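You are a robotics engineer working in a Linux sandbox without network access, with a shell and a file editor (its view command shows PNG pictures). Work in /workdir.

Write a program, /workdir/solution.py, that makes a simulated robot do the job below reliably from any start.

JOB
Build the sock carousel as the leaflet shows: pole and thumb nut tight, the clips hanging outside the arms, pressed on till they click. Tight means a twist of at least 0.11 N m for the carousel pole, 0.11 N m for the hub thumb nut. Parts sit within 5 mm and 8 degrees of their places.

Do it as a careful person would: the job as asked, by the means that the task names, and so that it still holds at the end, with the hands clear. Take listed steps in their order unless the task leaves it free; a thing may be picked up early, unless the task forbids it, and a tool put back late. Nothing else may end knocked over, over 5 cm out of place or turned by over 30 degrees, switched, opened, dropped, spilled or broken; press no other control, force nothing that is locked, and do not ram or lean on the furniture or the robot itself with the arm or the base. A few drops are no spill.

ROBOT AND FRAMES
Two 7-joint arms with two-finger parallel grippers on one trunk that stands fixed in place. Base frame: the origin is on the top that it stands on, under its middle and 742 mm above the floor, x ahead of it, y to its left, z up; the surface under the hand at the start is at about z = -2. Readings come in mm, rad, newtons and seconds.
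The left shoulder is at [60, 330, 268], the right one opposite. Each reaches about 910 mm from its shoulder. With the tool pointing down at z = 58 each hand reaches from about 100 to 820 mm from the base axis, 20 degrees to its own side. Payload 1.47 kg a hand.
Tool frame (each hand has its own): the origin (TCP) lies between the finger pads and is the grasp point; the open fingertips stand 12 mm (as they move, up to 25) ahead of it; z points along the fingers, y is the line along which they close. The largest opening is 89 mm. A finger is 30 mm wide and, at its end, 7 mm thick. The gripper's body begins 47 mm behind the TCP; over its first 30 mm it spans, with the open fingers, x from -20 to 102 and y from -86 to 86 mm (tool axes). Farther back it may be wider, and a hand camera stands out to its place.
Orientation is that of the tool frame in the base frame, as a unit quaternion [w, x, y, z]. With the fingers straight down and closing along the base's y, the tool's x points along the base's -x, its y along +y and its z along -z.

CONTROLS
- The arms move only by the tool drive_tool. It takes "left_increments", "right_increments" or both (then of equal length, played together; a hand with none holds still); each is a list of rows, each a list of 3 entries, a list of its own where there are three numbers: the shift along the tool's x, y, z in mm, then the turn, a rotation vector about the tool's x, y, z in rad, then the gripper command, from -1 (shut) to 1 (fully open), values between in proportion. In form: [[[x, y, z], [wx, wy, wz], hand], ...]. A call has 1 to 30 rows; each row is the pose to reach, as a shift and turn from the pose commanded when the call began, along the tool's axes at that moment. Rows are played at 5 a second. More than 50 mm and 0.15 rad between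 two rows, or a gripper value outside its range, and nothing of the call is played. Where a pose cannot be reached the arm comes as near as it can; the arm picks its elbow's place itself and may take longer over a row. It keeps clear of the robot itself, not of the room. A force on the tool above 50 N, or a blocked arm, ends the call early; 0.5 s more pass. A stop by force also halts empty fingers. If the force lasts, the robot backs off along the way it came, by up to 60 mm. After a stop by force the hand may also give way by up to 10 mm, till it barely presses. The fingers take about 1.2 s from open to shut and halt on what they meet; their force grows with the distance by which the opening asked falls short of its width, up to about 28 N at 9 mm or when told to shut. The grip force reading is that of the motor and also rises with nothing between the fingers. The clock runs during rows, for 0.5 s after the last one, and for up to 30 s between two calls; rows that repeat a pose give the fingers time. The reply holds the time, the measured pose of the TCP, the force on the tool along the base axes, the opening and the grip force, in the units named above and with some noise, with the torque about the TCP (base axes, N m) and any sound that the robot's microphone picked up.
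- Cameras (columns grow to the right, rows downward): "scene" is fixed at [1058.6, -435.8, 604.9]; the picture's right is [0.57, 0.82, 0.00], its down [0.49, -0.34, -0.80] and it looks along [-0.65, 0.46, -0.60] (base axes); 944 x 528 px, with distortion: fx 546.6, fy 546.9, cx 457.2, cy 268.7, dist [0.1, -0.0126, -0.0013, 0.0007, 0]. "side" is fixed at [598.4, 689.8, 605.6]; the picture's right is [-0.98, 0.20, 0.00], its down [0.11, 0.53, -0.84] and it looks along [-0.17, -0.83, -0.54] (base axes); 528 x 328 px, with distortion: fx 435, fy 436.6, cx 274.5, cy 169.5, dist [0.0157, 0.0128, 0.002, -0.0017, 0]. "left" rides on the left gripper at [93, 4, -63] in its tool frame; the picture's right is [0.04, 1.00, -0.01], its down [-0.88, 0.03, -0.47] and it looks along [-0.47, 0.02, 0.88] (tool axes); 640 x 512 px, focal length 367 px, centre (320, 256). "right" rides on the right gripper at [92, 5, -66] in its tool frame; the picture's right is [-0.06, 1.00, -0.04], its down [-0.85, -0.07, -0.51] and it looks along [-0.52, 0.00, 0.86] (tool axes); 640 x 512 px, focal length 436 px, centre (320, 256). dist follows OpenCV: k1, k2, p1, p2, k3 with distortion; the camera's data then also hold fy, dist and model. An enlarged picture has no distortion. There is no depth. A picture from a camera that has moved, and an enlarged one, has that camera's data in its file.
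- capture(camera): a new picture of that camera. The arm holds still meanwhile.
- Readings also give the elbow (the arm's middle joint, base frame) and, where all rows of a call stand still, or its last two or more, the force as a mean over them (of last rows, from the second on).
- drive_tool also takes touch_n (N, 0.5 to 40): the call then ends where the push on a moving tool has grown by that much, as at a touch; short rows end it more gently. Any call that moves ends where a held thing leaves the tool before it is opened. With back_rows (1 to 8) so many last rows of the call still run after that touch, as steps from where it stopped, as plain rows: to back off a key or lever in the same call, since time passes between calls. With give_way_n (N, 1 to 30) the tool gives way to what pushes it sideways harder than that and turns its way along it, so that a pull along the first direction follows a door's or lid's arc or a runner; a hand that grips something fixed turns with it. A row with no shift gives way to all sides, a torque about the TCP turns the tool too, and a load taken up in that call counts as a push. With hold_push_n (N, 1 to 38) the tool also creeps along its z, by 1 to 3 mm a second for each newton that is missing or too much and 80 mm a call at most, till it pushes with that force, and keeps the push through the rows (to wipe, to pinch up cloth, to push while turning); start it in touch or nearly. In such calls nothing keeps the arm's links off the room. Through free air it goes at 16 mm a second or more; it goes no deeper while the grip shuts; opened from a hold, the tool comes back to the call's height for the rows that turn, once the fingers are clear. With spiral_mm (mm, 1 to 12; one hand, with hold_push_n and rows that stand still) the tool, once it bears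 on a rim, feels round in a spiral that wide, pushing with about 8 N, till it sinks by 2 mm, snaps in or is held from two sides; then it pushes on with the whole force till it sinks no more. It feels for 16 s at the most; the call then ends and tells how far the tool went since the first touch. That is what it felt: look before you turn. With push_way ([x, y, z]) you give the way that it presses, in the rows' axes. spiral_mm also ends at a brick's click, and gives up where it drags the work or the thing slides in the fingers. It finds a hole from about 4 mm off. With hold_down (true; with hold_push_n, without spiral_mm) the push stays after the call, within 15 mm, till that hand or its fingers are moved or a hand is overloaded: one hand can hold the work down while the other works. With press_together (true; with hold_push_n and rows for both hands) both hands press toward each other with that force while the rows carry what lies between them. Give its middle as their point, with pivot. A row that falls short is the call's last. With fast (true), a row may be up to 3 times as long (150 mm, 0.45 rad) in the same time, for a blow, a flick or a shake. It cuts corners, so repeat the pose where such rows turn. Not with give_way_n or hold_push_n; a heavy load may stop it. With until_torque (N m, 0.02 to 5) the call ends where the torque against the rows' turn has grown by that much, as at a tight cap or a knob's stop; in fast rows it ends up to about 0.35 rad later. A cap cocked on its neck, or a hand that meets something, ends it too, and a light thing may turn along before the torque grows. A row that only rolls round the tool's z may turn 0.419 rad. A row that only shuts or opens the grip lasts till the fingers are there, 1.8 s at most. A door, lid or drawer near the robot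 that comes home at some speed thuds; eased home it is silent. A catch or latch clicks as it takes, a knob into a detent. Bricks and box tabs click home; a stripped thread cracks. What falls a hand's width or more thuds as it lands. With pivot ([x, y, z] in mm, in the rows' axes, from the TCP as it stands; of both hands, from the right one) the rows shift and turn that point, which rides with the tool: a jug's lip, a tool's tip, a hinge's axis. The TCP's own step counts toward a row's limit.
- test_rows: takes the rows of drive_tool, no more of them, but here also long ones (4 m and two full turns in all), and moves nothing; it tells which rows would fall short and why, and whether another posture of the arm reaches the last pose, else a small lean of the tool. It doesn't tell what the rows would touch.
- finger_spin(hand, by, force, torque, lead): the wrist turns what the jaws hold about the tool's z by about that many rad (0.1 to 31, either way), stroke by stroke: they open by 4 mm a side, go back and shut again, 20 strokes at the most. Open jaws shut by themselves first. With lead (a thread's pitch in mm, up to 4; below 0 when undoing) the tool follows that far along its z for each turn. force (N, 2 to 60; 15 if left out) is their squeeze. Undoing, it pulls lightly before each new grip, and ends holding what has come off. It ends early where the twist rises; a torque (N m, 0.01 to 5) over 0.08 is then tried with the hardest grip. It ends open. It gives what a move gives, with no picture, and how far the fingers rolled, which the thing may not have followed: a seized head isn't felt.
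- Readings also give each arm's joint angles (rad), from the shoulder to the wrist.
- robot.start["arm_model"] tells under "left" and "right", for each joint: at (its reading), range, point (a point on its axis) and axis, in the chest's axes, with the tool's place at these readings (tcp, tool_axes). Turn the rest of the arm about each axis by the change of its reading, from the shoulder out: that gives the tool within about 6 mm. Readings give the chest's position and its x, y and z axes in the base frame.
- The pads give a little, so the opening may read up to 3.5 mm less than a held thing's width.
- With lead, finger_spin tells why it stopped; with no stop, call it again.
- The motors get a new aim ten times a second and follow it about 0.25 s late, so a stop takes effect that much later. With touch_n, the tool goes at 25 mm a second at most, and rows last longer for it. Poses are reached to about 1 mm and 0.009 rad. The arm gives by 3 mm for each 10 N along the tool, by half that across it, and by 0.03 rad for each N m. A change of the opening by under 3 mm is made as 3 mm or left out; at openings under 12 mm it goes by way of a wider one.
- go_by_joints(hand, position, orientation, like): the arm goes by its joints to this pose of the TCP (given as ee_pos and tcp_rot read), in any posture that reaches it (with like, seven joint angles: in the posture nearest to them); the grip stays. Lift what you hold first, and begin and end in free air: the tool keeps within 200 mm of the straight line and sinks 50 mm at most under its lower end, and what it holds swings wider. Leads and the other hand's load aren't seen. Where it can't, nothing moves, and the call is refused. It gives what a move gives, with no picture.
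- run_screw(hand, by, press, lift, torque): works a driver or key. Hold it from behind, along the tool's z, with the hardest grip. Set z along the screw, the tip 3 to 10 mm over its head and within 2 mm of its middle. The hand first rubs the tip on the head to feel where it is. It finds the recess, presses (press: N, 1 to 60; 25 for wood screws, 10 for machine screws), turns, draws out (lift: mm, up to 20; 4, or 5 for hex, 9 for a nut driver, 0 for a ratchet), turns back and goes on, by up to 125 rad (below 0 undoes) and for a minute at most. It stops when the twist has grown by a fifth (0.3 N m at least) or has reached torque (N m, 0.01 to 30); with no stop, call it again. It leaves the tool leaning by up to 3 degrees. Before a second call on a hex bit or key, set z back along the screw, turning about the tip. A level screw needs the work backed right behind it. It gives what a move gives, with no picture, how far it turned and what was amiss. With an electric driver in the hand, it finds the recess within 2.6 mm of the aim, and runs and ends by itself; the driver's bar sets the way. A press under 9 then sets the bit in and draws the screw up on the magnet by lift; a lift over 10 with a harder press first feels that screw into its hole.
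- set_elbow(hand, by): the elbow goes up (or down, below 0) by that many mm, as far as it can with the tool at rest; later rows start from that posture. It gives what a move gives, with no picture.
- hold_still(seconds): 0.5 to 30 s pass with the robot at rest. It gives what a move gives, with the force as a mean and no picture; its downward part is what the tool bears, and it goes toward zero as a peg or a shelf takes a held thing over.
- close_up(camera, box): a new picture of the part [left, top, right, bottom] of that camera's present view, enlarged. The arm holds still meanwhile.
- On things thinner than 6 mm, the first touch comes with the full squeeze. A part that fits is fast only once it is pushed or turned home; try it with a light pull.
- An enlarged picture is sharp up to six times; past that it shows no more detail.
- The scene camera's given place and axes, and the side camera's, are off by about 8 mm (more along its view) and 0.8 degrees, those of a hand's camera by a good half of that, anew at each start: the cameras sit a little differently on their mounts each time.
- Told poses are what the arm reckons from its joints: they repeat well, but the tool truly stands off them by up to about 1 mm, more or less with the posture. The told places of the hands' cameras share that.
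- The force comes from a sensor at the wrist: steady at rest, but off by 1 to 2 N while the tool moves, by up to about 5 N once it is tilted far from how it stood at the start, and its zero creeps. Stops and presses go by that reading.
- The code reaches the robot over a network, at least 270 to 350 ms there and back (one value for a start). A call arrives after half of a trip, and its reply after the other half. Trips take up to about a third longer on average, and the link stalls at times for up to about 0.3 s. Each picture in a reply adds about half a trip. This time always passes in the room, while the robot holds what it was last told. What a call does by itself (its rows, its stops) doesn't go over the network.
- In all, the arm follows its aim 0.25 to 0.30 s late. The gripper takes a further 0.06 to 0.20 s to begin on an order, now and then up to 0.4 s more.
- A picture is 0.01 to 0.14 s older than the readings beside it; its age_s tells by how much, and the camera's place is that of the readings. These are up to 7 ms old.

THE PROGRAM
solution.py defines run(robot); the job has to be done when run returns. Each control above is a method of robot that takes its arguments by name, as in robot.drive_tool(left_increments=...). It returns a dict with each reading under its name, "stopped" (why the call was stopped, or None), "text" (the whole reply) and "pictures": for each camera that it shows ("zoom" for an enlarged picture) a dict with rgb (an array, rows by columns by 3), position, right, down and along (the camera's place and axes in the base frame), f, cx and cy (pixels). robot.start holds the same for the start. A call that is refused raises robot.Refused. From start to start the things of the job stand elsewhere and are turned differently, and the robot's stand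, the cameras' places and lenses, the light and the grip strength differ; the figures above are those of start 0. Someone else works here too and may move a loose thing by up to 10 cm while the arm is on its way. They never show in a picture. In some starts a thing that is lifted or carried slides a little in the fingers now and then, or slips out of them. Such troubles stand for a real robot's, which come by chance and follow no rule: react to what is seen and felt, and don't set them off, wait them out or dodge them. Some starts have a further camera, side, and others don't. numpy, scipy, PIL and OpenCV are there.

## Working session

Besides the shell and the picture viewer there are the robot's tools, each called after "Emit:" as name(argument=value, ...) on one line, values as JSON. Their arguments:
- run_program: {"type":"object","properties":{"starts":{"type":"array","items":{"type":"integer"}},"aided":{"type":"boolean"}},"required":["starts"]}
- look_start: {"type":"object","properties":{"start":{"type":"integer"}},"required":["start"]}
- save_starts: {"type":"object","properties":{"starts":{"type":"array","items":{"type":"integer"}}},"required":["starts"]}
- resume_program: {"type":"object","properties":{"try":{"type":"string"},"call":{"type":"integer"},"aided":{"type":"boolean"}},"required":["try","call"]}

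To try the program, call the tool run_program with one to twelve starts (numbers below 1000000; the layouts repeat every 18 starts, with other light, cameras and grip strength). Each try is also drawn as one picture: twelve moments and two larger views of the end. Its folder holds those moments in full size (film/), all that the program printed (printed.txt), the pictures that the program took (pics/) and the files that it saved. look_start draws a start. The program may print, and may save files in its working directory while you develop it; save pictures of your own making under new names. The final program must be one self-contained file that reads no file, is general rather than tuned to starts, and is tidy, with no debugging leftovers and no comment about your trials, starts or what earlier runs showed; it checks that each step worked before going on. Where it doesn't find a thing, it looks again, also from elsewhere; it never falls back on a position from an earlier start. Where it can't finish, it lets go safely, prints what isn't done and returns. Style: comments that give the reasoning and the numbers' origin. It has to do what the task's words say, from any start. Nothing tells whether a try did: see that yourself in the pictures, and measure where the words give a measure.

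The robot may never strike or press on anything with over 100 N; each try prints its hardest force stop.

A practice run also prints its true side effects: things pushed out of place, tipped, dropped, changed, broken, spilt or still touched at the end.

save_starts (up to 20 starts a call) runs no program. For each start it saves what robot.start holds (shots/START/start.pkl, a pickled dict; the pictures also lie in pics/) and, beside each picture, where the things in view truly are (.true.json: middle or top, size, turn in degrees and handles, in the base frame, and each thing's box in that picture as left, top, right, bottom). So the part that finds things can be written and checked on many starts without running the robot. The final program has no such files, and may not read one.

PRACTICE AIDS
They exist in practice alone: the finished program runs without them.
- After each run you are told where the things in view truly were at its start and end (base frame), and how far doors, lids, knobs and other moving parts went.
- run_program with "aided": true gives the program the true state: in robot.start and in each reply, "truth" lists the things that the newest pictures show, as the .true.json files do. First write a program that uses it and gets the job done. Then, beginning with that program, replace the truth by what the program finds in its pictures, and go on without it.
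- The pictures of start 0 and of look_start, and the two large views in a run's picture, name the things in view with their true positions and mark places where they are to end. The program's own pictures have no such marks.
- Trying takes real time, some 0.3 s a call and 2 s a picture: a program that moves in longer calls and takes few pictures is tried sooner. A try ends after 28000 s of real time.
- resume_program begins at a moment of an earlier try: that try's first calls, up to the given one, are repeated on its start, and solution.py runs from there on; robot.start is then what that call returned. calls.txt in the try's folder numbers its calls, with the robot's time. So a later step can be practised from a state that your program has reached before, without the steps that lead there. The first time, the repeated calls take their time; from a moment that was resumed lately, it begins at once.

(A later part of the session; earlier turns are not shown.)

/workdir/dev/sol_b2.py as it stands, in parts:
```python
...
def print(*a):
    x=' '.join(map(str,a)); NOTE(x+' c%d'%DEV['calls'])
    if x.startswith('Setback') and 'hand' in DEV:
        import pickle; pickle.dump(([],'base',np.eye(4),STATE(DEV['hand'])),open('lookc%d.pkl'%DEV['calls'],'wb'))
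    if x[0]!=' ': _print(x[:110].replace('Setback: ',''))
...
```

```bash
cd /workdir && grep -v "^    \. \|swing\|refit" runs/036_start122/log.txt | grep -B12 -A22 "clip slipped" | cut -c1-200; grep -h "steadied\|tug" runs/036_start*/log.txt; grep -h "straightened" runs/036_start*/log.txt | awk '{if ($2>1.8||$2<-1.8) print}'; for d in runs/036_start*; do python3 - "$d" <<'EOF'
import sys
d=sys.argv[1]; S=[float(l.split()[2]) for l in open(d+'/log.txt') if l.startswith('  swing')]
R=[S[i:i+6] for i in range(0,len(S),6)]
if R: print(d[5:], 'first',' '.join('%5.1f'%x for x in R[0]),' last',' '.join('%5.1f'%x for x in R[-1]))
EOF
done
```

```text
    eased -1.43 [0.5 1.0 0.4]
  straightened -1.06 [-0.1 -1.7 0.8]
  set clip H -0.94 [-1.0 1.4 0.8] snap
  seat clip fast 0.73 H 0.67 aside 0.19 angle 1.66 #101 c1042 E[ 0.3 -1.2  0.6] 0/0 yaw41
== done clip t 2028 real 4193
inspect clip 3 0.71 moved 0.33 0.01 [662.3 -391.9 27.9] up 0.99 #102 c1049 E[ 0.3 -1.9 -0.1] 6/6 yaw41
seize clip right cost 1.82 grasp [12.9 0.0 28.6] [-0.4 0.0 -0.9] [0.9 0.0 -0.4] w 13.6 tool z [0.0 0.3 -1.0]
  still there 0.81 114 [-0.2 -0.1 0.1]
  shut [0.0 -0.4 -0.3] gap 13.6 [0.6 -1.3 0.0]
  hold clip 1 0 0.55 33 [0.0 0.2 0.0] 0.01 slid 0.65 26 [0.9 0.1 -0.2] 0.68
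  held 0.55 [0.0 0.2 0.0] 0.01 #103 c1057 E[ 0.1 -1.3  0.7] 6/6 yaw41
put clip 0.25 tool z [0.1 -0.4 -0.9] q [0.5 -0.0 -0.0 2.0 -0.4 1.3 -1.1]
Setback: the clip slipped out of the fingers. c1059
  HEARD thud, thud c1060
found clip 0.52 [246.2 -789.7 12.3] -0.37
inspect clip 3 0.75 moved 0.21 0.01 [627.1 -387.7 27.6] up 0.99 #104 c1117 E[ 0.1 -1.7 -0.4] 7/7 yaw41
seize clip right cost 1.84 grasp [12.9 0.0 28.6] [-0.4 0.0 -0.9] [0.9 0.0 -0.4] w 13.6 tool z [0.0 0.3 -1.0]
  still there 0.83 110 [0.3 0.1 0.3]
  shut [-0.7 0.1 0.3] gap 13.6 [0.3 -1.2 0.0]
  hold clip 1 0 0.63 27 [-0.3 -0.2 -0.3] 0.08 slid 0.63 27 [0.4 -0.2 -1.3] 0.40
  held 0.63 [-0.3 -0.2 -0.3] 0.08 #105 c1125 E[ 0.1 -0.2 -0.1] 7/7 yaw41
put clip 0.24 tool z [-0.1 0.4 -0.9] q [-0.4 0.1 0.0 1.8 0.3 1.4 1.0]
  hold clip 3 1 0.58 92 [0.3 0.2 -0.3] 0.23 slid 0.58 92 [0.3 0.2 -0.8] 0.55
  held 0.58 [0.2 0.3 -0.4] 0.33 #106 c1129 E[-0.6 -1.3  0.5] 0/1 yaw41
  hold clip 3 1 0.56 91 [-0.1 -0.1 -0.1] 0.15 slid 0.53 95 [-0.1 -0.1 -0.6] 0.54
  held 0.56 [-0.1 -0.2 -0.1] 0.24 #107 c1133 E[ 0.2 -0.4  0.5] 0/0 yaw41
  try (0 0) H -0.24 of 6.78 [-0.1 0.0 0.7] at [0.4 -0.0]
  HEARD snap c1144
  on clip H -4.34 [-0.5 -0.8 17.4] snap
    eased -3.24 [-0.4 0.3 3.3]
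    eased -2.84 [-0.2 0.2 1.2]
    eased -2.84 [-0.4 0.4 1.4]
  straightened -0.70 [-0.2 -0.8 1.1]
  set clip H -2.57 [-0.8 0.0 1.1] snap
  seat clip fast 0.69 H 0.00 aside 0.32 angle 1.15 #108 c1157 E[-0.3 -1.4  0.2] 0/0 yaw41
  steadied True [310.1 -56.0 42.6]
  steadied True [120.6 -55.8 42.4]
  steadied True [330.3 -56.0 42.2]
  tug [3.8 0.0 0.3]
  steadied True [330.8 -55.9 41.7]
  tug [3.3 -0.4 -0.2]
  steadied True [330.3 -56.7 43.0]
  steadied True [219.8 -56.1 42.7]
  steadied True [330.1 -56.2 42.1]
  steadied True [177.1 -56.4 42.6]
  steadied True [140.9 -56.3 42.1]
  straightened 2.12 [-1.2 1.6 3.2]
  straightened 2.94 [1.4 1.6 1.0]
  straightened -1.85 [0.3 -0.5 0.7]
  straightened -1.97 [0.2 0.5 1.7]
  straightened -2.32 [-1.9 -0.1 1.8]
036_start108 first   0.3   0.5  -2.2  -0.1  -0.2  -1.6  last  -1.2   0.6   0.4   0.1  -0.5  -0.2
036_start109 first   0.7  -1.5  -1.5  -0.4   0.4   1.2  last   0.3  -0.2  -0.6  -0.2   0.4   0.8
036_start111 first   0.7   1.7  -1.3  -0.0  -0.3  -0.2  last  -0.1   0.3  -0.3  -0.1   0.0   0.0
036_start112 first  -2.0   1.9  -1.4   2.5  -0.3  -0.0  last  -0.4  -0.1  -0.3   0.6  -0.8  -0.1
036_start113 first  -1.4  -1.9   1.8   0.9   0.3  -0.3  last  -1.8  -0.1  -0.2   0.1  -0.1  -0.0
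036_start114 first   0.8  -2.6   0.7   0.6  -1.7  -0.1  last  -1.0  -0.7   0.3   0.7  -0.0   0.8
036_start116 first  -1.1   1.7  -0.1  -0.8   2.0  -0.0  last  -0.7   0.3  -0.3  -0.1   0.2   0.0
036_start119 first   0.1  -0.8  -0.2  -0.1   2.5   1.9  last   0.2   0.2   0.2  -0.2  -1.2   0.9
036_start120 first   1.3  -2.5   0.1  -0.0  -0.4   3.1  last   0.4  -1.3  -0.8   0.5   0.3   1.4
036_start121 first  -1.1   0.2   0.7  -0.0  -0.9   1.1  last  -0.3   1.0   0.4  -0.1   0.1   1.6
036_start122 first   0.4   0.7  -0.2   0.2  -1.5  -1.6  last   0.2   0.4  -0.1  -0.3  -0.2  -1.8
```

```bash
cd /workdir && grep -v "^    \. " runs/036_start111/log.txt | grep -A8 "does not come tight" | cut -c1-200; sed -n '158,166p' runs/036_start111/calls.txt | cut -c1-400; sed -n '1055,1062p' runs/036_start122/calls.txt | cut -c1-400; echo; grep -v "^    \. \|swing\|refit\|watcher\|  turn" runs/036_start113/log.txt | awk '/arm slipped/{f=1} f{print} /done cover/{exit}' | cut -c1-170 | sed 's/the force on the tool changed by as much as was asked.*//' | grep -v "  hold\|  try\|  set arm\|pressed\|^put" | head -130
```

```text
Setback: the pole does not come tight. c164
  seat pole set 0.77 H 2.79 aside 0.32 angle 0.06 #12 c170 E[-0.5 -0.8  0.7] 0/0
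  seat pole set 0.77 H 2.02 aside 0.18 angle 0.02 #13 c176 E[-0.5 -0.5 -0.1] 0/0
  spin the twist at the wrist rose to the torque asked for [0.6 0.1 -3.5] dq -0.06 -0.00 0.06 0.01 0.01 -0.02 q7 -1.50 -0.24
    twist 0.14 0.12 0.11 0.14 0.20 0.19 0.20 [0.2 -0.7 6.0]
  seat pole fast 0.82 H 0.12 aside 0.63 angle 0.13 #14 c203 E[-0.2 -1.2  0. ] 0/0
  refit [0.2 -0.7 0.2] [0.0 0.0 0.0] (0.87 0.84 0.84)
  refit [-0.0 0.0 0.0] [0.0 0.0 0.0] (0.68)
  watcher [0.0 -0.7 -0.5] 0.68 #15 c204 E[-0.1 -1.2  0.1] 0/0
158 314.7 s go_by_joints
159 318.6 s drive_tool
160 320.2 s drive_tool
161 372.6 s finger_spin
162 373.7 s drive_tool
163 376.4 s drive_tool
164 378.4 s drive_tool
165 380.6 s go_by_joints
166 380.9 s close_up
1055 2056.1 s drive_tool
1056 2058.2 s drive_tool
1057 2058.5 s close_up
1058 2060.7 s go_by_joints
1059 2062.4 s go_by_joints
1060 2064.2 s go_by_joints
1061 2064.5 s close_up
1062 2068.3 s go_by_joints

Setback: the arm slipped out of the fingers. c451
found arm 0.76 [391.5 -402.2 13.9] -0.00
inspect arm 3 0.79 moved 0.36 0.01 [391.6 -402.2 13.8] up -0.00 #46 c478 E[-0.4 -0.2 -0.2] 90/90 yaw-112
seize arm right cost 2.21 grasp [35.7 -23.9 4.7] [0.0 1.0 -0.0] [1.0 -0.0 0.0] w 9.31 tool z [-0.0 -0.0 -1.0]
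  still there 0.81 83 [-0.2 -0.3 0.2]
  shut [0.4 0.7 -0.2] gap 9.30 [-0.2 0.5 0.5]
  held 0.56 [0.2 0.1 0.3] 0.01 #47 c488 E[-0.4  0.3  0.3] 90/90 yaw-112
  held 0.66 [-0.5 -0.0 -0.1] 0.77 #48 c495 E[ 0.1 -0.4 -0.4] 0/0 yaw-112
  held 0.66 [0.1 -0.1 0.0] 0.11 #49 c499 E[-0.9 -0.7 -0.2] 0/0 yaw-112
  seat arm fast 0.88 H -0.26 aside 0.70 angle 1.25 #50 c539 E[-0.2 -0.4 -0.1] 2/2 yaw-111
== done arm t 986 real 2022
inspect arm 3 0.79 moved 1.47 0.02 [147.5 -259.0 9.8] up -1.00 #53 c547 E[-0.5  0.  -0.2] 175/175 yaw-111
seize arm left cost 3.60 grasp [94.6 0.0 -14.4] [-0.7 0.0 0.7] [0.7 0.0 0.7] w 11.2 tool z [-0.2 -0.6 -0.8]
  shut [0.3 -0.2 0.3] gap 11.2 [-1.7 -1.2 -0.2]
  REFUSED go_by_joints it found no way there; nothing moved
inspect arm 3 0.18 moved 3.12 0.04 [400.8 18.2 378.5] up -0.40 #54 c568 E[-0.2 14.2  4.5] 114/136 yaw-111
Setback: the arm is not where it was. c568
inspect arm 3 0.19 moved 5.71 1.77 [402.7 13.2 376.9] up 0.04 #57 c585 E[1.7 9.2 3.9] 88/136 yaw-111
Setback: the arm is not where it was. c585
set down arm left [162.2 -210.6 34.5]
  REFUSED go_by_joints it found no way there; nothing moved
  REFUSED go_by_joints it found no way there; nothing moved
  STOP drive_tool stopped in row 10 (left hand): 
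inspect arm 3 0.82 moved 36.0 0.03 [164.9 -302.8 3.4] up 0.02 #60 c614 E[-0.1  0.2  0.4] 89/90 yaw-111
Setback: there is no way to take the arm. c614
inspect arm 3 0.76 moved 0.18 0.02 [164.8 -302.9 3.4] up 0.00 #63 c628 E[-0.2  0.1  0.4] 90/90 yaw-111
Setback: there is no way to take the arm. c628
inspect arm 3 0.68 moved 31.9 1.58 [129.5 -246.2 3.8] up 0.00 #66 c642 E[-0.5 -0.2  0.8] 90/90 yaw-111
seize arm left cost 3.12 grasp [64.4 25.4 4.7] [-0.0 -1.0 0.0] [1.0 -0.0 0.0] w 9.31 tool z [-0.2 0.0 -1.0]
  shut [-0.3 0.6 0.4] gap 0.00 [-0.4 -0.1 5.1]
Setback: the fingers did not get the arm. c652
inspect arm 3 0.80 moved 0.31 0.01 [164.8 -302.7 3.8] up 0.00 #69 c669 E[-0.2  0.3  0.8] 90/90 yaw-111
seize arm left cost 4.69 grasp [0.0 20.5 -24.4] [-0.0 -0.5 0.9] [0.0 0.9 0.5] w 7.45 tool z [-0.6 -0.0 -0.8]
  shut [0.0 0.1 -0.2] gap 7.80 [-0.7 -0.9 0.2]
set down arm left [244.1 -80.5 26.6]
  REFUSED go_by_joints it found no way there; nothing moved
  REFUSED go_by_joints it found no way there; nothing moved
Setback: the arm slipped out of the fingers. c684
found arm 0.74 [281.3 -90.8 3.9] -0.01
inspect arm 3 0.81 moved 0.58 0.01 [281.7 -90.6 3.6] up -0.01 #72 c801 E[-0.3  0.4  0.6] 90/90 yaw-111
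seize arm right cost 2.77 grasp [56.6 24.6 4.7] [-0.3 -1.0 0.0] [1.0 -0.3 0.0] w 9.31 tool z [-0.3 0.0 -1.0]
  still there 0.84 92 [0.5 0.1 0.0]
  shut [0.0 -0.2 -0.3] gap 9.30 [-0.7 0.2 0.1]
  held 0.54 [-0.1 -0.1 -0.1] 0.01 #73 c809 E[0.8 0.  0.7] 90/90 yaw-111
  held 0.74 [-0.1 0.0 0.6] 0.27 #74 c815 E[-0.5 -0.3 -1. ] 0/1 yaw-111
  held 0.71 [0.1 0.4 -0.3] 0.33 #75 c819 E[ 0.3 -0.3 -1.2] 0/1 yaw-111
  seat arm fast 0.91 H -0.07 aside 1.22 angle 1.34 #76 c859 E[-0.4 -0.6 -0.1] 1/0 yaw-110
== done arm t 1675 real 3246
inspect arm 3 0.76 moved 0.69 0.03 [129.0 -246.2 3.6] up -0.00 #79 c868 E[-1.  -0.2  0.6] 90/90 yaw-110
seize arm left cost 3.48 grasp [64.4 25.4 4.7] [-0.0 -1.0 0.0] [-1.0 0.0 0.0] w 9.31 tool z [-0.4 0.1 -0.9]
  shut [-0.0 -0.2 -1.0] gap 0.00 [2.0 0.2 3.6]
Setback: the fingers did not get the arm. c878
inspect arm 3 0.74 moved 1.94 0.05 [126.1 -244.2 3.6] up -0.01 #82 c896 E[-0.9 -0.2  0.6] 90/90 yaw-110
seize arm right cost 3.60 grasp [63.5 23.3 4.7] [-0.5 -0.9 0.0] [0.9 -0.5 0.0] w 9.31 tool z [-0.1 -0.5 -0.9]
  still there 0.81 91 [0.4 0.2 -0.4]
  shut [0.2 0.3 0.3] gap 9.30 [-1.0 0.3 -0.4]
  held 0.66 [5.9 -0.0 2.9] 9.89 #83 c904 E[-0.9 -1.2 15.7] 90/88 yaw-110
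  held 0.58 [-0.0 0.4 -0.0] 0.05 #84 c906 E[ 3.  -7.6 13.6] 70/69 yaw-110
  meeting 0.41 0.00
seize arm left cost 4.24 grasp [-21.8 0.0 -2.1] [0.7 0.0 -0.7] [-0.7 0.0 -0.7] w 7.45 tool z [0.3 -0.8 -0.5]
  shut [0.3 -0.6 0.5] gap 0.00 [-2.0 -1.5 -1.4]
Setback: the fingers did not get the arm. c913
  held 0.41 [-0.1 -0.2 -0.1] 0.03 #87 c923 E[-3.5 -5.5 14.5] 98/97 yaw-110
  held 0.63 [0.0 0.3 0.1] 0.02 #88 c925 E[ 2.2 -7.8 13.1] 70/70 yaw-110
  meeting 0.65 0.00
seize arm left cost 4.24 grasp [-21.8 0.0 -2.1] [0.7 0.0 -0.7] [-0.7 0.0 -0.7] w 7.45 tool z [0.3 -0.8 -0.5]
  shut [-0.2 -0.6 0.7] gap 0.00 [-2.1 -1.7 -1.5]
Setback: the fingers did not get the arm. c932
  held 0.49 [-0.2 -0.2 -0.2] 0.03 #91 c942 E[-6.6 -3.8 14.2] 81/81 yaw-110
  held 0.30 [-0.1 0.0 -0.1] 0.01 #92 c944 E[ 5.4 -8.1 12.8] 63/63 yaw-110
  meeting 0.29 0.00
seize arm left cost 4.53 grasp [-21.3 0.0 -13.7] [1.0 0.0 -0.3] [-0.3 0.0 -1.0] w 7.45 tool z [-0.0 -0.9 -0.4]
  shut [0.1 -0.1 -0.0] gap 0.00 [-2.4 -1.8 -1.0]
Setback: the fingers did not get the arm. c951
set down arm right [291.4 -98.1 61.8]
  STOP drive_tool stopped in row 9 (right hand): 
inspect arm 3 0.79 moved 28.7 0.70 [288.2 -75.1 3.8] up 0.01 #95 c973 E[-0.8 -0.1  0.8] 90/90 yaw-110
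seize arm left cost 2.56 grasp [50.0 25.4 4.7] [-0.0 -1.0 0.0] [1.0 -0.0 0.0] w 9.31 tool z [0.0 -0.0 -1.0]
  shut [0.1 -0.1 0.3] gap 9.30 [-0.1 -0.4 -0.7]
inspect arm 3 0.73 moved 1.46 0.00 [420.3 -0.2 384.1] up 0.33 #96 c989 E[ 0.3 -0.2  0.1] 71/71 yaw-110
  meeting 2.13 0.00
seize arm right cost 3.31 grasp [15.7 0.0 25.7] [0.0 0.0 -1.0] [-1.0 0.0 -0.0] w 11.2 tool z [-0.6 0.7 -0.3]
  still there 0.79 81 [-0.1 -0.2 0.2]
  shut [0.5 -0.1 -0.3] gap 11.2 [-1.5 -0.5 -0.5]
  held 0.71 [0.2 0.1 0.2] 0.04 #97 c1001 E[-0.6 -0.4  0.3] 71/71 yaw-110
  held 0.80 [0.2 -0.3 0.6] 0.31 #98 c1006 E[-0.3 -0.6 -0.8] 0/0 yaw-110
  held 0.80 [0.2 -0.1 0.2] 0.17 #99 c1010 E[-0.3 -0.1 -0.9] 0/0 yaw-110
  seat arm fast 0.93 H 0.18 aside 0.37 angle 1.38 #100 c1048 E[-0.  -0.6  0.4] 2/2 yaw-108
== done arm t 2053 real 3932
inspect cover 3 0.94 moved 0.76 0.02 [393.4 -222.5 13.8] up 1.00 #103 c1056 E[ 0.4 -0.5 -0.2] 0/0
seize cover right cost 1.58 grasp [-0.0 0.0 29.4] [0.0 0.0 -1.0] [-1.0 0.0 -0.0] w 20.5 tool z [0.0 -0.0 -1.0]
  still there 0.92 141 [0.4 -0.1 0.0]
  shut [-0.1 -0.5 0.3] gap 20.1 [-1.1 -0.4 0.2]
  held 0.77 [0.4 -0.2 0.4] 0.02 #104 c1065 E[0.5 0.1 0.5] 1/0
  held 0.85 [-0.8 0.1 0.2] 0.89 #105 c1071 E[ 0.3 -0.4 -0.8] 1/1
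  held 0.87 [0.1 -0.4 0.1] 0.03 #106 c1075 E[-0.5 -0.6 -0.8] 0/1
  set cover H 0.39 [-0.6 0.0 3.1] 
  seat cover fast 0.93 H 0.24 aside 0.72 angle 0.52 #107 c1099 E[-0.6 -0.8 -0.1] 1/0
== done cover t 2127 real 4066
```

```bash
cd /workdir && wc -l src/*_*.py && cat mk.sh && cat src/m_join.py
```

```text
   100 src/a_geom.py
   100 src/b_solids.py
   147 src/c_kin.py
    80 src/d_view.py
   199 src/e_fit.py
    67 src/e_spot.py
   163 src/f_parts.py
    48 src/g_scene.py
   318 src/h_hand.py
   119 src/i_grasp.py
   290 src/j_survey.py
   328 src/k_look.py
   214 src/l_handle.py
   244 src/m_join.py
   148 src/n_build.py
  2565 total
#!/bin/sh
# usage: mk.sh SECONDS files...   (practice build with a wall-clock watchdog)
S=$1; shift
cat "$@" > /workdir/solution.py
cat >> /workdir/solution.py <<EOT


_run = run
def run(robot):
    import threading, os, sys, _thread, time, faulthandler
    def dog():
        time.sleep($S); print('WATCHDOG'); _thread.interrupt_main()
        time.sleep(60); os._exit(1)
    threading.Thread(target=dog, daemon=True).start()
    try:
        _run(robot)
    except KeyboardInterrupt:
        import traceback; traceback.print_exc(file=sys.stdout)
EOT
python3 -m py_compile /workdir/solution.py
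# --------------------------------------------------------------------------
# Putting a part on, and making it fast.
# --------------------------------------------------------------------------

FIRM = 38.0         # N; push fits take up to about 35 N, and the robot stops itself at 50 N
TIGHT = 0.18        # N m; the job's 0.11 with a good margin, far from stripping a thread
ENOUGH = 0.115      # N m; and the nut's twist later passes through the pole's thread too

# Where to try for the way in, in steps of a joint's capture: along the hand camera's line of sight, which is
# the least sure, and across it. Each row follows a new look, since a miss may move the hub or the part.
TRIES = [[(0, 0)], [(0, 0), (1, 0), (-1, 0)], [(0, 0), (0, 1), (0, -1)], [(1, 1), (-1, -1), (1, -1), (-1, 1)],
         [(2, 0), (-2, 0), (3, 0), (-3, 0)], [(0, 2), (0, -2), (2, 1), (-2, -1), (2, -1), (-2, 1)]]


def clicked(hand):
    return "snap" in hand.heard or "click" in hand.heard


def yielding(hand, lean=0.0):
    """The shift that takes the sideways force off, or all but lean times the push. The base stands loose and
    tips at 3.5 N sideways at the hub's height, and the arm yields about 0.25 mm to a newton."""
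    force = hand.force - hand.zero
    return shift(*0.25 * (force + lean * force[2])[:2])


def push(hand, floor, limit, arm=None):
    """Lowers the tool step by step until it bears with limit N, is down to the height floor, or something clicks.
    arm is the pose of the carousel's arm if the push is on its end."""
    start = hand.T
    for _ in range(45):
        load, aside = (hand.force - hand.zero)[2], yielding(hand)
        note('    .', hand.T[2, 3] - floor, hand.force - hand.zero, (hand.T - start)[:3, 3] @ (np.eye(4) if arm is None else arm)[:3, :2])
        if load > limit or hand.T[2, 3] < floor or clicked(hand):
            return
        if arm is not None:
            # The pin lies 38 mm outside the base's rim and 225 mm over it: a push that leans in by 0.16 points
            # at the rim and can't tip the carousel. Sideways the arm swings in its socket, so keep it straight.
            astray = np.clip((hand.T - start)[:3, 3] @ arm[:3, 1], -1.5, 1.5)
            aside = shift(*-0.2 * astray * arm[:2, 1]) @ yielding(hand, -0.16 * arm[:3, 0])
        # Against something firm the push grows by 1.5 to 3 N for each millimetre.
        down = np.clip((limit - load) / 2 + 0.5, 1.2, 3)
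        if hand.slide(shift(z=-down) @ aside @ hand.aim, bearing=True)["stopped"]:
            return


def ease(hand):
    """Takes the push off without leaving the spot."""
    hand.slide(hand.T, 5, bearing=True)


def seated_tool(hand):
    """The tool's pose at which the held part is down on its seat."""
    return levelled(hand.load.parent.T @ hand.load.seat) @ inv(hand.hold)


def arrive(hand):
    """Brings the part high over a free seat. Tells whether it is held so that it can go on one."""
    scene, part = hand.scene, hand.load
    for _ in range(4):
        found = seat_stations(hand, part, [grasp_now(hand)])
        if not found:
            return False
        note('put', part.kind.name, found[0].cost, 'tool z', found[0].tool[:3, 2], 'q', found[0].q)
        part.parent, part.seat = free_seats(scene, part.kind)[0][found[0].target]
        approach(found[0], shift(z=JOINTS[part.kind.name].entry + HOVER) @ found[0].tool)
        line_up(hand)
        if close_to(seated_tool(hand), found[0].tool, 6, 0.15):
            return True
    raise Trouble(f"the {part.kind.name} and its seat don't keep still")


def feel_in(hand, tries):
    """Lines the part up close over its seat and lowers it. Where it lands on a rim, it is raised
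    and tried a little aside. Tells whether it is in."""
    joint, scale = JOINTS[hand.load.kind.name], hand.scene.scale
    height = joint.entry * scale
    for _ in range(3):
        tool = seated_tool(hand)
        hand.slide(shift(z=height + 6) @ tool, 10)
        if not line_up(hand):
            hand.slide(shift(z=HOVER) @ hand.aim, 10)
            raise Trouble(f"the {hand.load.kind.name} can't be made out in the fingers")
        if close_to(tool, seated_tool(hand), 2.5, 0.1):
            break
        # The hub has spun or the part has slid, so the way to the seat may no longer be free.
        if not close_to(tool, seated_tool(hand), 10, 0.2):
            hand.slide(shift(z=HOVER) @ hand.aim, 10)
            if not arrive(hand):
                raise Trouble(f"the {hand.load.kind.name} can no longer go on")
    tool = seated_tool(hand)
    axes = frame(tool[:3, 3], EZ, (tool @ (hand.mount - hand.hold))[:3, 3])[:3, :2] * joint.capture
    for offset in tries:
        for over in (3.5, 2):
            hand.slide(shift(*axes @ offset + (height + over) * EZ) @ tool)
        hand.tare()
        push(hand, tool[2, 3] + 0.5, joint.feel)
        height = hand.T[2, 3] - tool[2, 3]
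        note('  try', offset, 'H', height, 'of', joint.entry * scale, hand.force - hand.zero, 'at', (hand.T - tool)[:3, 3] @ axes / joint.capture)
        if height < joint.inside * scale:
            return True
        ease(hand)
        hand.slide(shift(z=3) @ hand.aim)
    hand.slide(shift(z=joint.entry * scale + 3 - height) @ hand.aim, 10)
    return False


def press_clip(hand):
    """Presses the held clip on its pin, and by it swings the arm into the middle of its socket's play."""
    arm = hand.load.parent
    # The arm's end gives by 5 mm under the full push, and it follows the tool back.
    push(hand, seated_tool(hand)[2, 3] - 8, FIRM - 3, arm.T)
    note('  on clip H', hand.T[2, 3] - seated_tool(hand)[2, 3], hand.force - hand.zero, hand.heard)
    for _ in range(3):
        ease(hand)
        note('    eased', hand.T[2, 3] - seated_tool(hand)[2, 3], hand.force - hand.zero)
    spot, straight = hand.aim, levelled(arm.parent.T @ arm.seat)
    if not clicked(hand):
        # Beside the pin it would fall once it is let go. On the pin, it resists a light pull outward.
        hand.slide(shift(*3 * straight[:2, 0], 1) @ spot, bearing=True)
        note('  tug', (hand.zero - hand.force) @ straight[:3, :3])
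        if (hand.zero - hand.force) @ straight[:3, 0] < 1:
            hand.slide(shift(z=HOVER) @ hand.aim, 10)
            raise Trouble("the clip is not on its pin")
    swing = azimuth(apply(inv(straight), (spot @ hand.hold)[:3, 3]))
    hand.slide(straight @ turn(EZ, -np.clip(swing, -0.1, 0.1)) @ inv(straight) @ spot, 2, bearing=True)
    note('  straightened', swing / DEG, (hand.force - hand.zero) @ straight[:3, :3])
    arm.T = straight


def put_on(hand):
    """Carries the part to a free seat and sets it on; or passes it on, if it isn't held right for that."""
    part, name = hand.load, hand.load.kind.name
    check_hold(hand, [look_at_load(hand)])
    if not arrive(hand):
        hand_over(hand, hand)
        return
    if not any(feel_in(hand, tries) for tries in TRIES):
        hand.slide(shift(z=HOVER) @ hand.aim, 10)
        raise Trouble(f"the {name} does not find its way on")
    if name == "arm":
        # Half way in, the peg holds the arm; a harder push would swing it in the fingers.
        push(hand, seated_tool(hand)[2, 3] + 7, 16)
    if name == "clip":
        press_clip(hand)
    note('  set', name, 'H', hand.T[2, 3] - seated_tool(hand)[2, 3], hand.force - hand.zero, hand.heard)
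    ease(hand)
    let_go(hand, "fast" if name in ("hub", "cover") or (name == "clip" and clicked(hand)) else "set")


def from_above(hand, part, T, width, play, rolls):
    """The stations for fingers that point straight down, with their tips at T."""
    grasps = [Grasp(shift(z=tip_reach(width)) @ turn(EX, np.pi) @ turn(EZ, roll * DEG), width, 0) for roll in rolls]
    found = stations(hand, grasps, [T], hand.scene.solids(hand.scene.built()), LIFT, play)
    if not found:
        raise Trouble(f"the hand can't get over the {part.kind.name}")
    return found


def press_home(hand, part):
    """Presses an arm or a clip down with the shut fingers, over its peg or pin."""
    scale, seat = hand.scene.scale, levelled(part.parent.T @ part.seat)
    if part.kind.name == "arm":
        # 7 mm out from the peg, the 30 mm wide fingers still cover it and miss the spindle.
        station, arm = from_above(hand, part, seat @ shift(7, 0, 10 * scale), 0, 0, (0, 180))[0], None
    else:
        station, arm = from_above(hand, part, seat @ shift(z=13 * scale), 0, 0, (90, 270))[0], seat
    hand.jaws(0)
    approach(station, shift(z=LIFT) @ station.tool)
    for over in (12, 4):
        hand.slide(shift(z=np.clip((part.T - seat)[2, 3], 0, 16) + over) @ station.tool, 15)
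    hand.tare()
    push(hand, station.tool[2, 3] - 8, FIRM, arm)
    note('  pressed', part.kind.name, 'H', hand.T[2, 3] - station.tool[2, 3], hand.force - hand.zero, hand.heard)
    firm = clicked(hand) or (hand.force - hand.zero)[2] > FIRM
    ease(hand)
    hand.slide(shift(z=LIFT) @ hand.aim, 15)
    if not firm:
        raise Trouble(f"the fingers missed the {part.kind.name}")
    part.state = "fast"


def screw_tight(hand, part):
    """Takes the pole or the nut from above, runs it down its thread and tightens it."""
    measure_carousel(hand)
    scale, seat = hand.scene.scale, levelled(part.parent.T @ part.seat)
    # The pole is taken by the top 11 mm of its thick part, which keeps the spindle off the palm.
    width, tips = np.multiply((18, 158.5) if part.kind.name == "pole" else (30, 6), scale)
    found = from_above(hand, part, shift(z=(part.T - seat)[2, 3] + tips) @ seat, width, 24, range(0, 360, 30))
    # The wrist needs room to roll the way that tightens.
    forward = np.sign(hand.chain.axis[6] @ hand.chain.tool[:3, 2])
    station = min(found, key=lambda s: s.cost + abs(s.q[6] * forward + 1.6))
    hand.jaws(station.opening)
    approach(station, shift(z=LIFT + 30) @ station.tool)
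    hand.slide(shift(z=15) @ station.tool, 10, touch_n=5)
    hand.slide(station.tool, 5, touch_n=5)
    posture, tight, wandered = hand.q, False, False

    def roll_back():
        return not hand.slide(pose(station.tool[:3, :3], hand.T[:3, 3]))["stopped"]

    # The nut takes seven turns of its 1.25 mm thread, and one call makes two and a half.
    for _ in range(7 if close_to(hand.T, station.tool, 3, 0.1) else 0):
        stopped = hand.call("finger_spin", hand=hand.name, by=16, force=20, torque=0.08, lead=1.25)["stopped"]
        note('  spin', stopped, (hand.T - station.tool)[:3, 3], 'dq', *(hand.q - posture)[:6], 'q7', posture[6], hand.q[6])
        hand.take_aim()
        hand.jaws(width + PLAY)
        # Stroke by stroke the elbow may wander toward the furniture; then the hand leaves and comes anew.
        wandered = np.abs(hand.q - posture)[:4].max() > 0.45
        if stopped and not wandered and roll_back():
            tight = tighten(hand, width)
        if tight or wandered or not roll_back() or norm((hand.T - station.tool)[:2, 3]) > 4:
            break
    hand.slide(shift(z=LIFT + 30) @ hand.aim, 15)
    if tight:
        part.state = "fast"
    elif not wandered:
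        raise Trouble(f"the {part.kind.name} does not come tight")


def tighten(hand, width):
    """Turns on in small steps until the twist, read at rest, is TIGHT, or else for as long as
    the fingers take to slip, as they do on the thin pole. Tells whether the twist was ENOUGH."""
    hand.still(3)
    hand.tare()
    idle, twists = hand.torque[2], []
    hand.jaws(0)
    if hand.gap < width - 4.5:
        hand.jaws(width + PLAY)
        return False
    # By its own weight the base holds little more than the twist that is asked, so press it down.
    push(hand, hand.T[2, 3] - 3, 8)
    for _ in range(18):
        stopped = hand.slide(yielding(hand) @ hand.aim @ turn(EZ, 0.07), bearing=True)["stopped"]
        twists.append(hand.torque[2] - idle)
        # Single readings scatter by 0.03 N m.
        twist = np.median(twists[-5:])
        if stopped or (twist > TIGHT and len(twists) > 4):
            break
    note('    twist', ' '.join('%.2f' % t for t in twists), hand.force - hand.zero)
    ease(hand)
    hand.jaws(width + PLAY)
    return twist > ENOUGH
```

```bash
cd /workdir && cat src/h_hand.py
```

```text
# --------------------------------------------------------------------------
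# Moving a hand.
# --------------------------------------------------------------------------

class Trouble(Exception):
    """A step did not work out; the caller may look again and retry."""


class Hand:
    """One arm with its gripper and camera. load is the part that it holds, at hold in the tool frame."""

    def __init__(self, robot, name, scene):
        self.robot, self.name, self.scene, self.other = robot, name, scene, None
        start = robot.start
        self.chain = Chain(start["arm_model"][name], pose(np.array(start["chest axes"]).T, start["chest position"]))
        self.read(start)
        self.take_aim()
        first = View(start["pictures"][name])
        self.mount, self.fix, self.white = inv(self.T) @ first.told, np.eye(4), 1.0
        self.f, self.centre, self.size = first.f, first.centre, first.size
        self.grip, self.load, self.hold, self.calibrated = 1.0, None, None, False
        self.tare()
        self.random, self.known_balls, self.barred, self.berth = np.random.default_rng(0), {}, [], WIDE_BERTH

    # ---- readings

    def read(self, reply):
        if self.name + "_ee_pos" in reply:
            w, x, y, z = reply[self.name + "_tcp_rot"]
            self.T = pose(Rotation.from_quat([x, y, z, w]).as_matrix(), reply[self.name + "_ee_pos"])
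            self.q, self.gap = np.array(reply[self.name + "_joint angles"]), reply[self.name + "_finger_gap"]
            self.force = np.array(reply[self.name + "_contact_force"])
            self.torque = np.array(reply[self.name + "_torque"])

    def call(self, control, **arguments):
        reply = getattr(self.robot, control)(**arguments)
        self.read(reply)
        self.other.read(reply)
        self.heard += str(reply.get("heard", ""))
        for hand in (self, self.other):
            # The thinnest part reads 6 mm or more between the pads.
            if hand.load is not None and hand.gap < 2:
                part = hand.release("loose")
                self.scene.strike_off(part)
                raise Trouble(f"the {part.kind.name} slipped out of the fingers")
        return reply

    def tare(self):
        """Forces and sounds count from now on."""
        self.zero, self.heard = self.force, ""

    def release(self, state):
        part, self.load = self.load, None
        part.T, part.state = self.T @ self.hold, state
        return part

    # ---- shape

    def solids(self, T=None, gap=None):
        gripper = finger_solids(self.gap if gap is None else gap) + palm_solids(self.mount @ self.fix)
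        return placed(gripper, self.T if T is None else T)

    def load_solids(self):
        return [] if self.load is None else placed(self.load.kind.solids, self.T @ self.hold)

    def balls(self, gap, fine=False):
        """The gripper as balls in the tool frame: few and large for travelling, or fine for grasping."""
        key = round(gap), fine
        if key not in self.known_balls:
            solids = self.solids(np.eye(4), key[0])
            if fine:
                tips = [box(31, (s * key[0] / 2, s * (key[0] / 2 + 7)), tip_reach(key[0]) - np.array([2, 0]))
                        for s in (-1, 1)]
                balls = [s.balls(12) for s in solids] + [s.balls(1, 5) for s in tips]
            else:
                balls = [Solid(s.T, np.maximum(s.half, 8) + 1).balls(22, 1.7) for s in solids]
            self.known_balls[key] = np.vstack(balls)
        return self.known_balls[key]

    def travel_balls(self):
        balls = self.balls(self.gap)
        return balls if self.load is None else np.vstack([balls, carried(self.load.kind.balls, [self.hold])[0]])

    def whole_body(self, q=None):
        q = self.q if q is None else q
        return np.concatenate([self.chain.balls(q) + self.berth, carried(self.travel_balls(), self.chain.tcp(q))], 1)

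    def clearance(self, Q, solids, tool=None, other=None, at_work=False):
        """The least room that each posture leaves to the solids, the fence, the other arm and the arm itself.
        A gripper that is at_work may be close to the solids."""
        Q = np.atleast_2d(Q)
        arm = self.chain.balls(Q)
        tool = carried(self.travel_balls() if tool is None else tool, self.chain.tcp(Q))
        joints = LINK_BALLS[:, 0]
        moving, outer = arm[:, joints >= 2], np.concatenate([arm[:, joints >= 6], tool], 1)
        other = self.other.whole_body() if other is None else other
        return np.min([room(moving, solids + self.scene.fence, 40),
                       room(tool, ([] if at_work else solids) + self.scene.fence, 40),
                       room_between(outer, arm[:, joints <= 3] + BERTH),
                       room_between(tool, arm[:, (joints == 4) | (joints == 5)]) + 10,
                       room_between(moving, other), room_between(tool, other)], 0)

    # ---- travelling by the joints

    def plan(self, goal, margin=18.0):
        """Postures that lead to the goal in straight joint moves, clear of everything; or None."""
        solids, tool, other = self.scene.solids(), self.travel_balls(), self.other.whole_body()
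        ends = np.array([self.q, goal])
        at_ends, end_places = self.clearance(ends, solids, tool, other), self.chain.tcp(ends)[:, :3, 3]

        def headway(a, b):
            """The share of the move from a to b that is free."""
            # The weights are about how far (mm) a radian of each joint moves the hand.
            count = int(np.abs(b - a) @ (650, 650, 450, 500, 280, 280, 110) / 30) + 3
            Q = np.linspace(a, b, count)
            for first in range(0, count, 12):
                some = Q[first:first + 12]
                # Near a cramped start or goal the room may be as small as it is there.
                away = norm(self.chain.tcp(some)[:, None, :3, 3] - end_places)
                short = self.clearance(some, solids, tool, other) < np.minimum(margin, (at_ends - 2 + 0.06 * away).min(1))
                if short.any():
                    return (first + short.argmax() - 1) / count
            return 1.0

        def straightened(path):
            kept = [0]
            while kept[-1] < len(path) - 1:
                later = range(len(path) - 1, kept[-1] + 1, -1)
                kept.append(next((k for k in later if headway(path[kept[-1]], path[k]) == 1), kept[-1] + 1))
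            return [path[k] for k in kept[1:]]

        if headway(*ends) == 1:
            return [goal]
        # Grow a tree from each end until they see each other: first by backing out and rising, then at random.
        trees = [[[q]] for q in ends]
        for attempt in range(400):
            side = attempt % 2
            branch = trees[side][-1 if attempt < 8 else -self.random.integers(min(len(trees[side]), 6) + 1)]
            q, good = branch[-1], True
            if attempt < 8 or attempt % 6 < 4:
                scatter = self.random.normal(0, attempt >= 8, 6)
                T = shift(*50 * scatter[:3] + 70 * EZ) @ self.chain.tcp(q)[0] @ pose(rot(0.15 * scatter[3:]), -30 * EZ)
                (q,), (good,) = self.chain.solve(T, [q])
            else:
                towards = self.rest_posture() if attempt % 4 < 2 else trees[1 - side][-1][-1]
                q = q + (towards - q) * self.random.uniform(0, 1, 7) + self.random.normal(0, 0.2, 7)
                q = np.clip(q, self.chain.lo + 0.15, self.chain.hi - 0.15)
            share = headway(branch[-1], q) if good and q[3] > 0.62 else 0
            if share < 0.3:
                continue
            q = q if share == 1 else branch[-1] + 0.8 * share * (q - branch[-1])
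            trees[side].append(branch + [q])
            for opposite in trees[1 - side][-1:] + sorted(trees[1 - side][:-1], key=lambda b: norm(b[-1] - q))[:1]:
                if headway(q, opposite[-1]) == 1:
                    path = branch + [q] + opposite[::-1]
                    return straightened(path[::-1] if side else path)
        return None

    def send(self, q):
        T = self.chain.tcp(q)[0]
        x, y, z, w = Rotation.from_matrix(T[:3, :3]).as_quat().tolist()
        reply = self.call("go_by_joints", hand=self.name, position=T[:3, 3].tolist(), orientation=[w, x, y, z], like=q.tolist())
        self.take_aim()
        return reply

    def joint_move(self, q, splits=3):
        """One straight joint move; in halves where the robot would refuse it whole."""
        start, places = self.q, self.chain.tcp(np.linspace(self.q, q, 9))[:, :3, 3]
        # The robot allows 200 mm off the straight line and 50 mm under the lower end.
        wide = norm(places - np.linspace(places[0], places[-1], 9)).max() > 160
        if not splits or not (wide or places[[0, -1], 2].min() - places[:, 2].min() > 35):
            try:
                if not self.send(q)["stopped"]:
                    return np.abs(self.q - q).max() < 0.8
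                self.send(start)
                raise Trouble("the arm was stopped on its way")
            except self.robot.Refused:
                if not splits:
                    return False
        return self.joint_move((self.q + q) / 2, splits - 1) and self.joint_move(q, splits - 1)

    def go(self, q):
        """Travels to the posture; tells whether it got there."""
        for margin in (18.0, 32.0):
            path = self.plan(q, margin)
            if path is None:
                return False
            if all(self.joint_move(step) for step in path):
                return True
        return False

    def effort(self, q):
        return self.chain.strain(q) + np.abs(q - self.q) @ (0.15, 0.15, 0.15, 0.15, 0.15, 0.15, 0.06)

    def reachable(self, poses):
        """(index, posture) for each way to stand at one of the tool poses, well over all that may lie about."""
        ways = [(k, q) for k, some in enumerate(self.chain.postures(poses)) for q in some if poses[k][0, 3] > 80]
        if ways:
            solids = self.scene.solids() + [box(4000, 4000, (-200, self.scene.table + 50))]
            ways = [way for way, free in zip(ways, self.clearance([q for _, q in ways], solids)) if free > 24]
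        return ways

    def rest_posture(self):
        """Folded up high and swung to its own side, out of the other arm's way and of the cameras'."""
        return np.array([-0.45, -0.45, 0.0, 1.85, 0.0, 1.7, np.clip(self.q[6], -2.6, 2.6)])

    def rest(self):
        return np.abs(self.q - self.rest_posture())[:6].max() < 0.3 or self.go(self.rest_posture())

    # ---- straight moves and the grip

    def drive(self, rows, **options):
        return self.call("drive_tool", **{self.name + "_increments": rows}, **options)

    def still(self, count=1):
        return self.drive([[[0, 0, 0], [0, 0, 0], self.grip]] * count)

    def take_aim(self):
        self.aim, self.aims_seen = self.T, 1

    def slide(self, T, step=30.0, bearing=False, **options):
        """Commands the tool straight to T, step mm a row. With bearing it presses on something,
        so that it is bound to stand off the commanded pose."""
        distance, angle = apart(self.aim, T)
        count = int(np.clip(np.ceil(max(distance / step, angle / 0.13)), 1, 30))
        D = inv(self.aim) @ T
        reply = self.drive([[(D[:3, 3] * k / count).tolist(), (rotvec(D[:3, :3]) * k / count).tolist(), self.grip]
                            for k in range(1, count + 1)], **options)
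        if reply["stopped"] or (not bearing and apart(T, self.T)[0] > 2.5):
            self.take_aim()
        elif bearing:
            self.aim = T
        else:
            # Each move ends a few tenths off at random, so the commanded pose is averaged and not chased.
            self.aims_seen = min(self.aims_seen + 1, 5)
            self.aim = between(T, self.T, 1 / self.aims_seen)
        return reply

    def jaws(self, gap):
        self.grip = float(np.clip(2 * gap / FULL_GAP - 1, -1, 1))
        return self.still()

    # ---- the camera

    def view(self, picture):
        # The last two solids are the camera itself.
        return View(picture, self.fix, self.white, self.solids()[:-2] + self.other.solids())

    def snap(self, point=None, radius=None):
        """A picture; with a point and a radius, enlarged to show just that ball."""
        if point is not None:
            p = apply(inv(self.T @ self.mount @ self.fix), point)
            scale = self.f / max(p[2], 30.0)
            area = zoom_box(p[:2] * scale + self.centre, radius * scale * norm(p) / max(p[2], 30.0), self.size)
            if area:
                return self.view(self.robot.close_up(camera=self.name, box=area)["pictures"]["zoom"])
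        return self.view(self.robot.capture(camera=self.name)["pictures"][self.name])

    def viewing_poses(self, point, way, distance, rolls=8):
        """Tool poses that put the camera that far from the point along way. The point comes
        a little above the picture's middle, since the fingers fill its lower part."""
        camera = frame(point + way * distance, -way, EY)
        return [camera @ turn(EZ, roll) @ turn(EX, -0.1) @ inv(self.mount @ self.fix)
                for roll in np.arange(rolls) * 2 * np.pi / rolls]

    def look_round(self, point, distance, count, elevation=65, radius=None, without=(), roll=False):
        """Up to count pictures of the point from well spread directions; with roll, the camera
        is also held another way up for each. Nothing but the parts without may be in the way."""
        ways = [heading(a * DEG, e * DEG) for e in (elevation, elevation - 18) for a in range(0, 360, 30)] + [EZ]
        solids = [s for s in self.scene.solids(without) + self.other.solids() if s.distance(point) > 20]
        ways = [way for way in ways if not hidden(point[None] + 40 * way, point + distance * way, solids, 5)[0]]
        poses = [T for way in ways for T in self.viewing_poses(point, way, distance)]
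        options, views = self.reachable(poses) if poses else [], []

        def worth(option):
            camera = poses[option[0]] @ self.mount
            way = unit(camera[:3, 3] - point)
            spread = min([norm((way - unit(view.eye - point))[:2]) for view in views] + [0.65])
            rolled = min([norm(camera[:3, 0] - view.T[:3, 0]) for view in views] + [1.2])
            return 6 * spread + 3 * roll * rolled - 4 * abs(np.arcsin(way[2]) - elevation * DEG) - self.effort(option[1])

        for _ in range(count + 3):
            if options and len(views) < count:
                _, q = options.pop(int(np.argmax([worth(option) for option in options])))
                if self.go(q):
                    views.append(self.snap(None if radius is None else point, radius))
                    views[-1].blockers += self.load_solids()
        return views


class Watcher:
    """A fixed camera. It sees the work from another side than the hand's own camera, which can't judge distances."""

    def __init__(self, robot, name):
        self.robot, self.name, self.whole = robot, name, View(robot.start["pictures"][name])
        self.white = grey_point([self.whole])

    def snap(self, point, radius, hand):
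        """A picture enlarged to show that ball; unlike the whole one it has no distortion."""
        whole, blockers = self.whole, []
        for each in (hand, hand.other):
            blockers += each.solids() + [rod(2 * ball[3], (-20, 20)).placed(frame(ball[:3], whole.eye - ball[:3], EZ))
                                         for ball in each.chain.balls(each.q)[0]]
        area = zoom_box(whole.project(point), min(radius * whole.px_per_mm(point), 0.44 * whole.size.min()), whole.size)
        view = View(self.robot.close_up(camera=self.name, box=area)["pictures"]["zoom"], None, self.white, blockers)
        view.T = whole.T
        return view


def zoom_box(pixel, radius, size):
    """The part of a picture round a pixel for close_up, or None where there is little to gain."""
    half = size / size.min() * max(radius, size.min() / 12)
    if half[0] > 0.45 * size[0]:
        return None
    pixel = np.clip(pixel, half, size - half)
    return [int(round(v)) for v in (*(pixel - half), *(pixel + half))]
```

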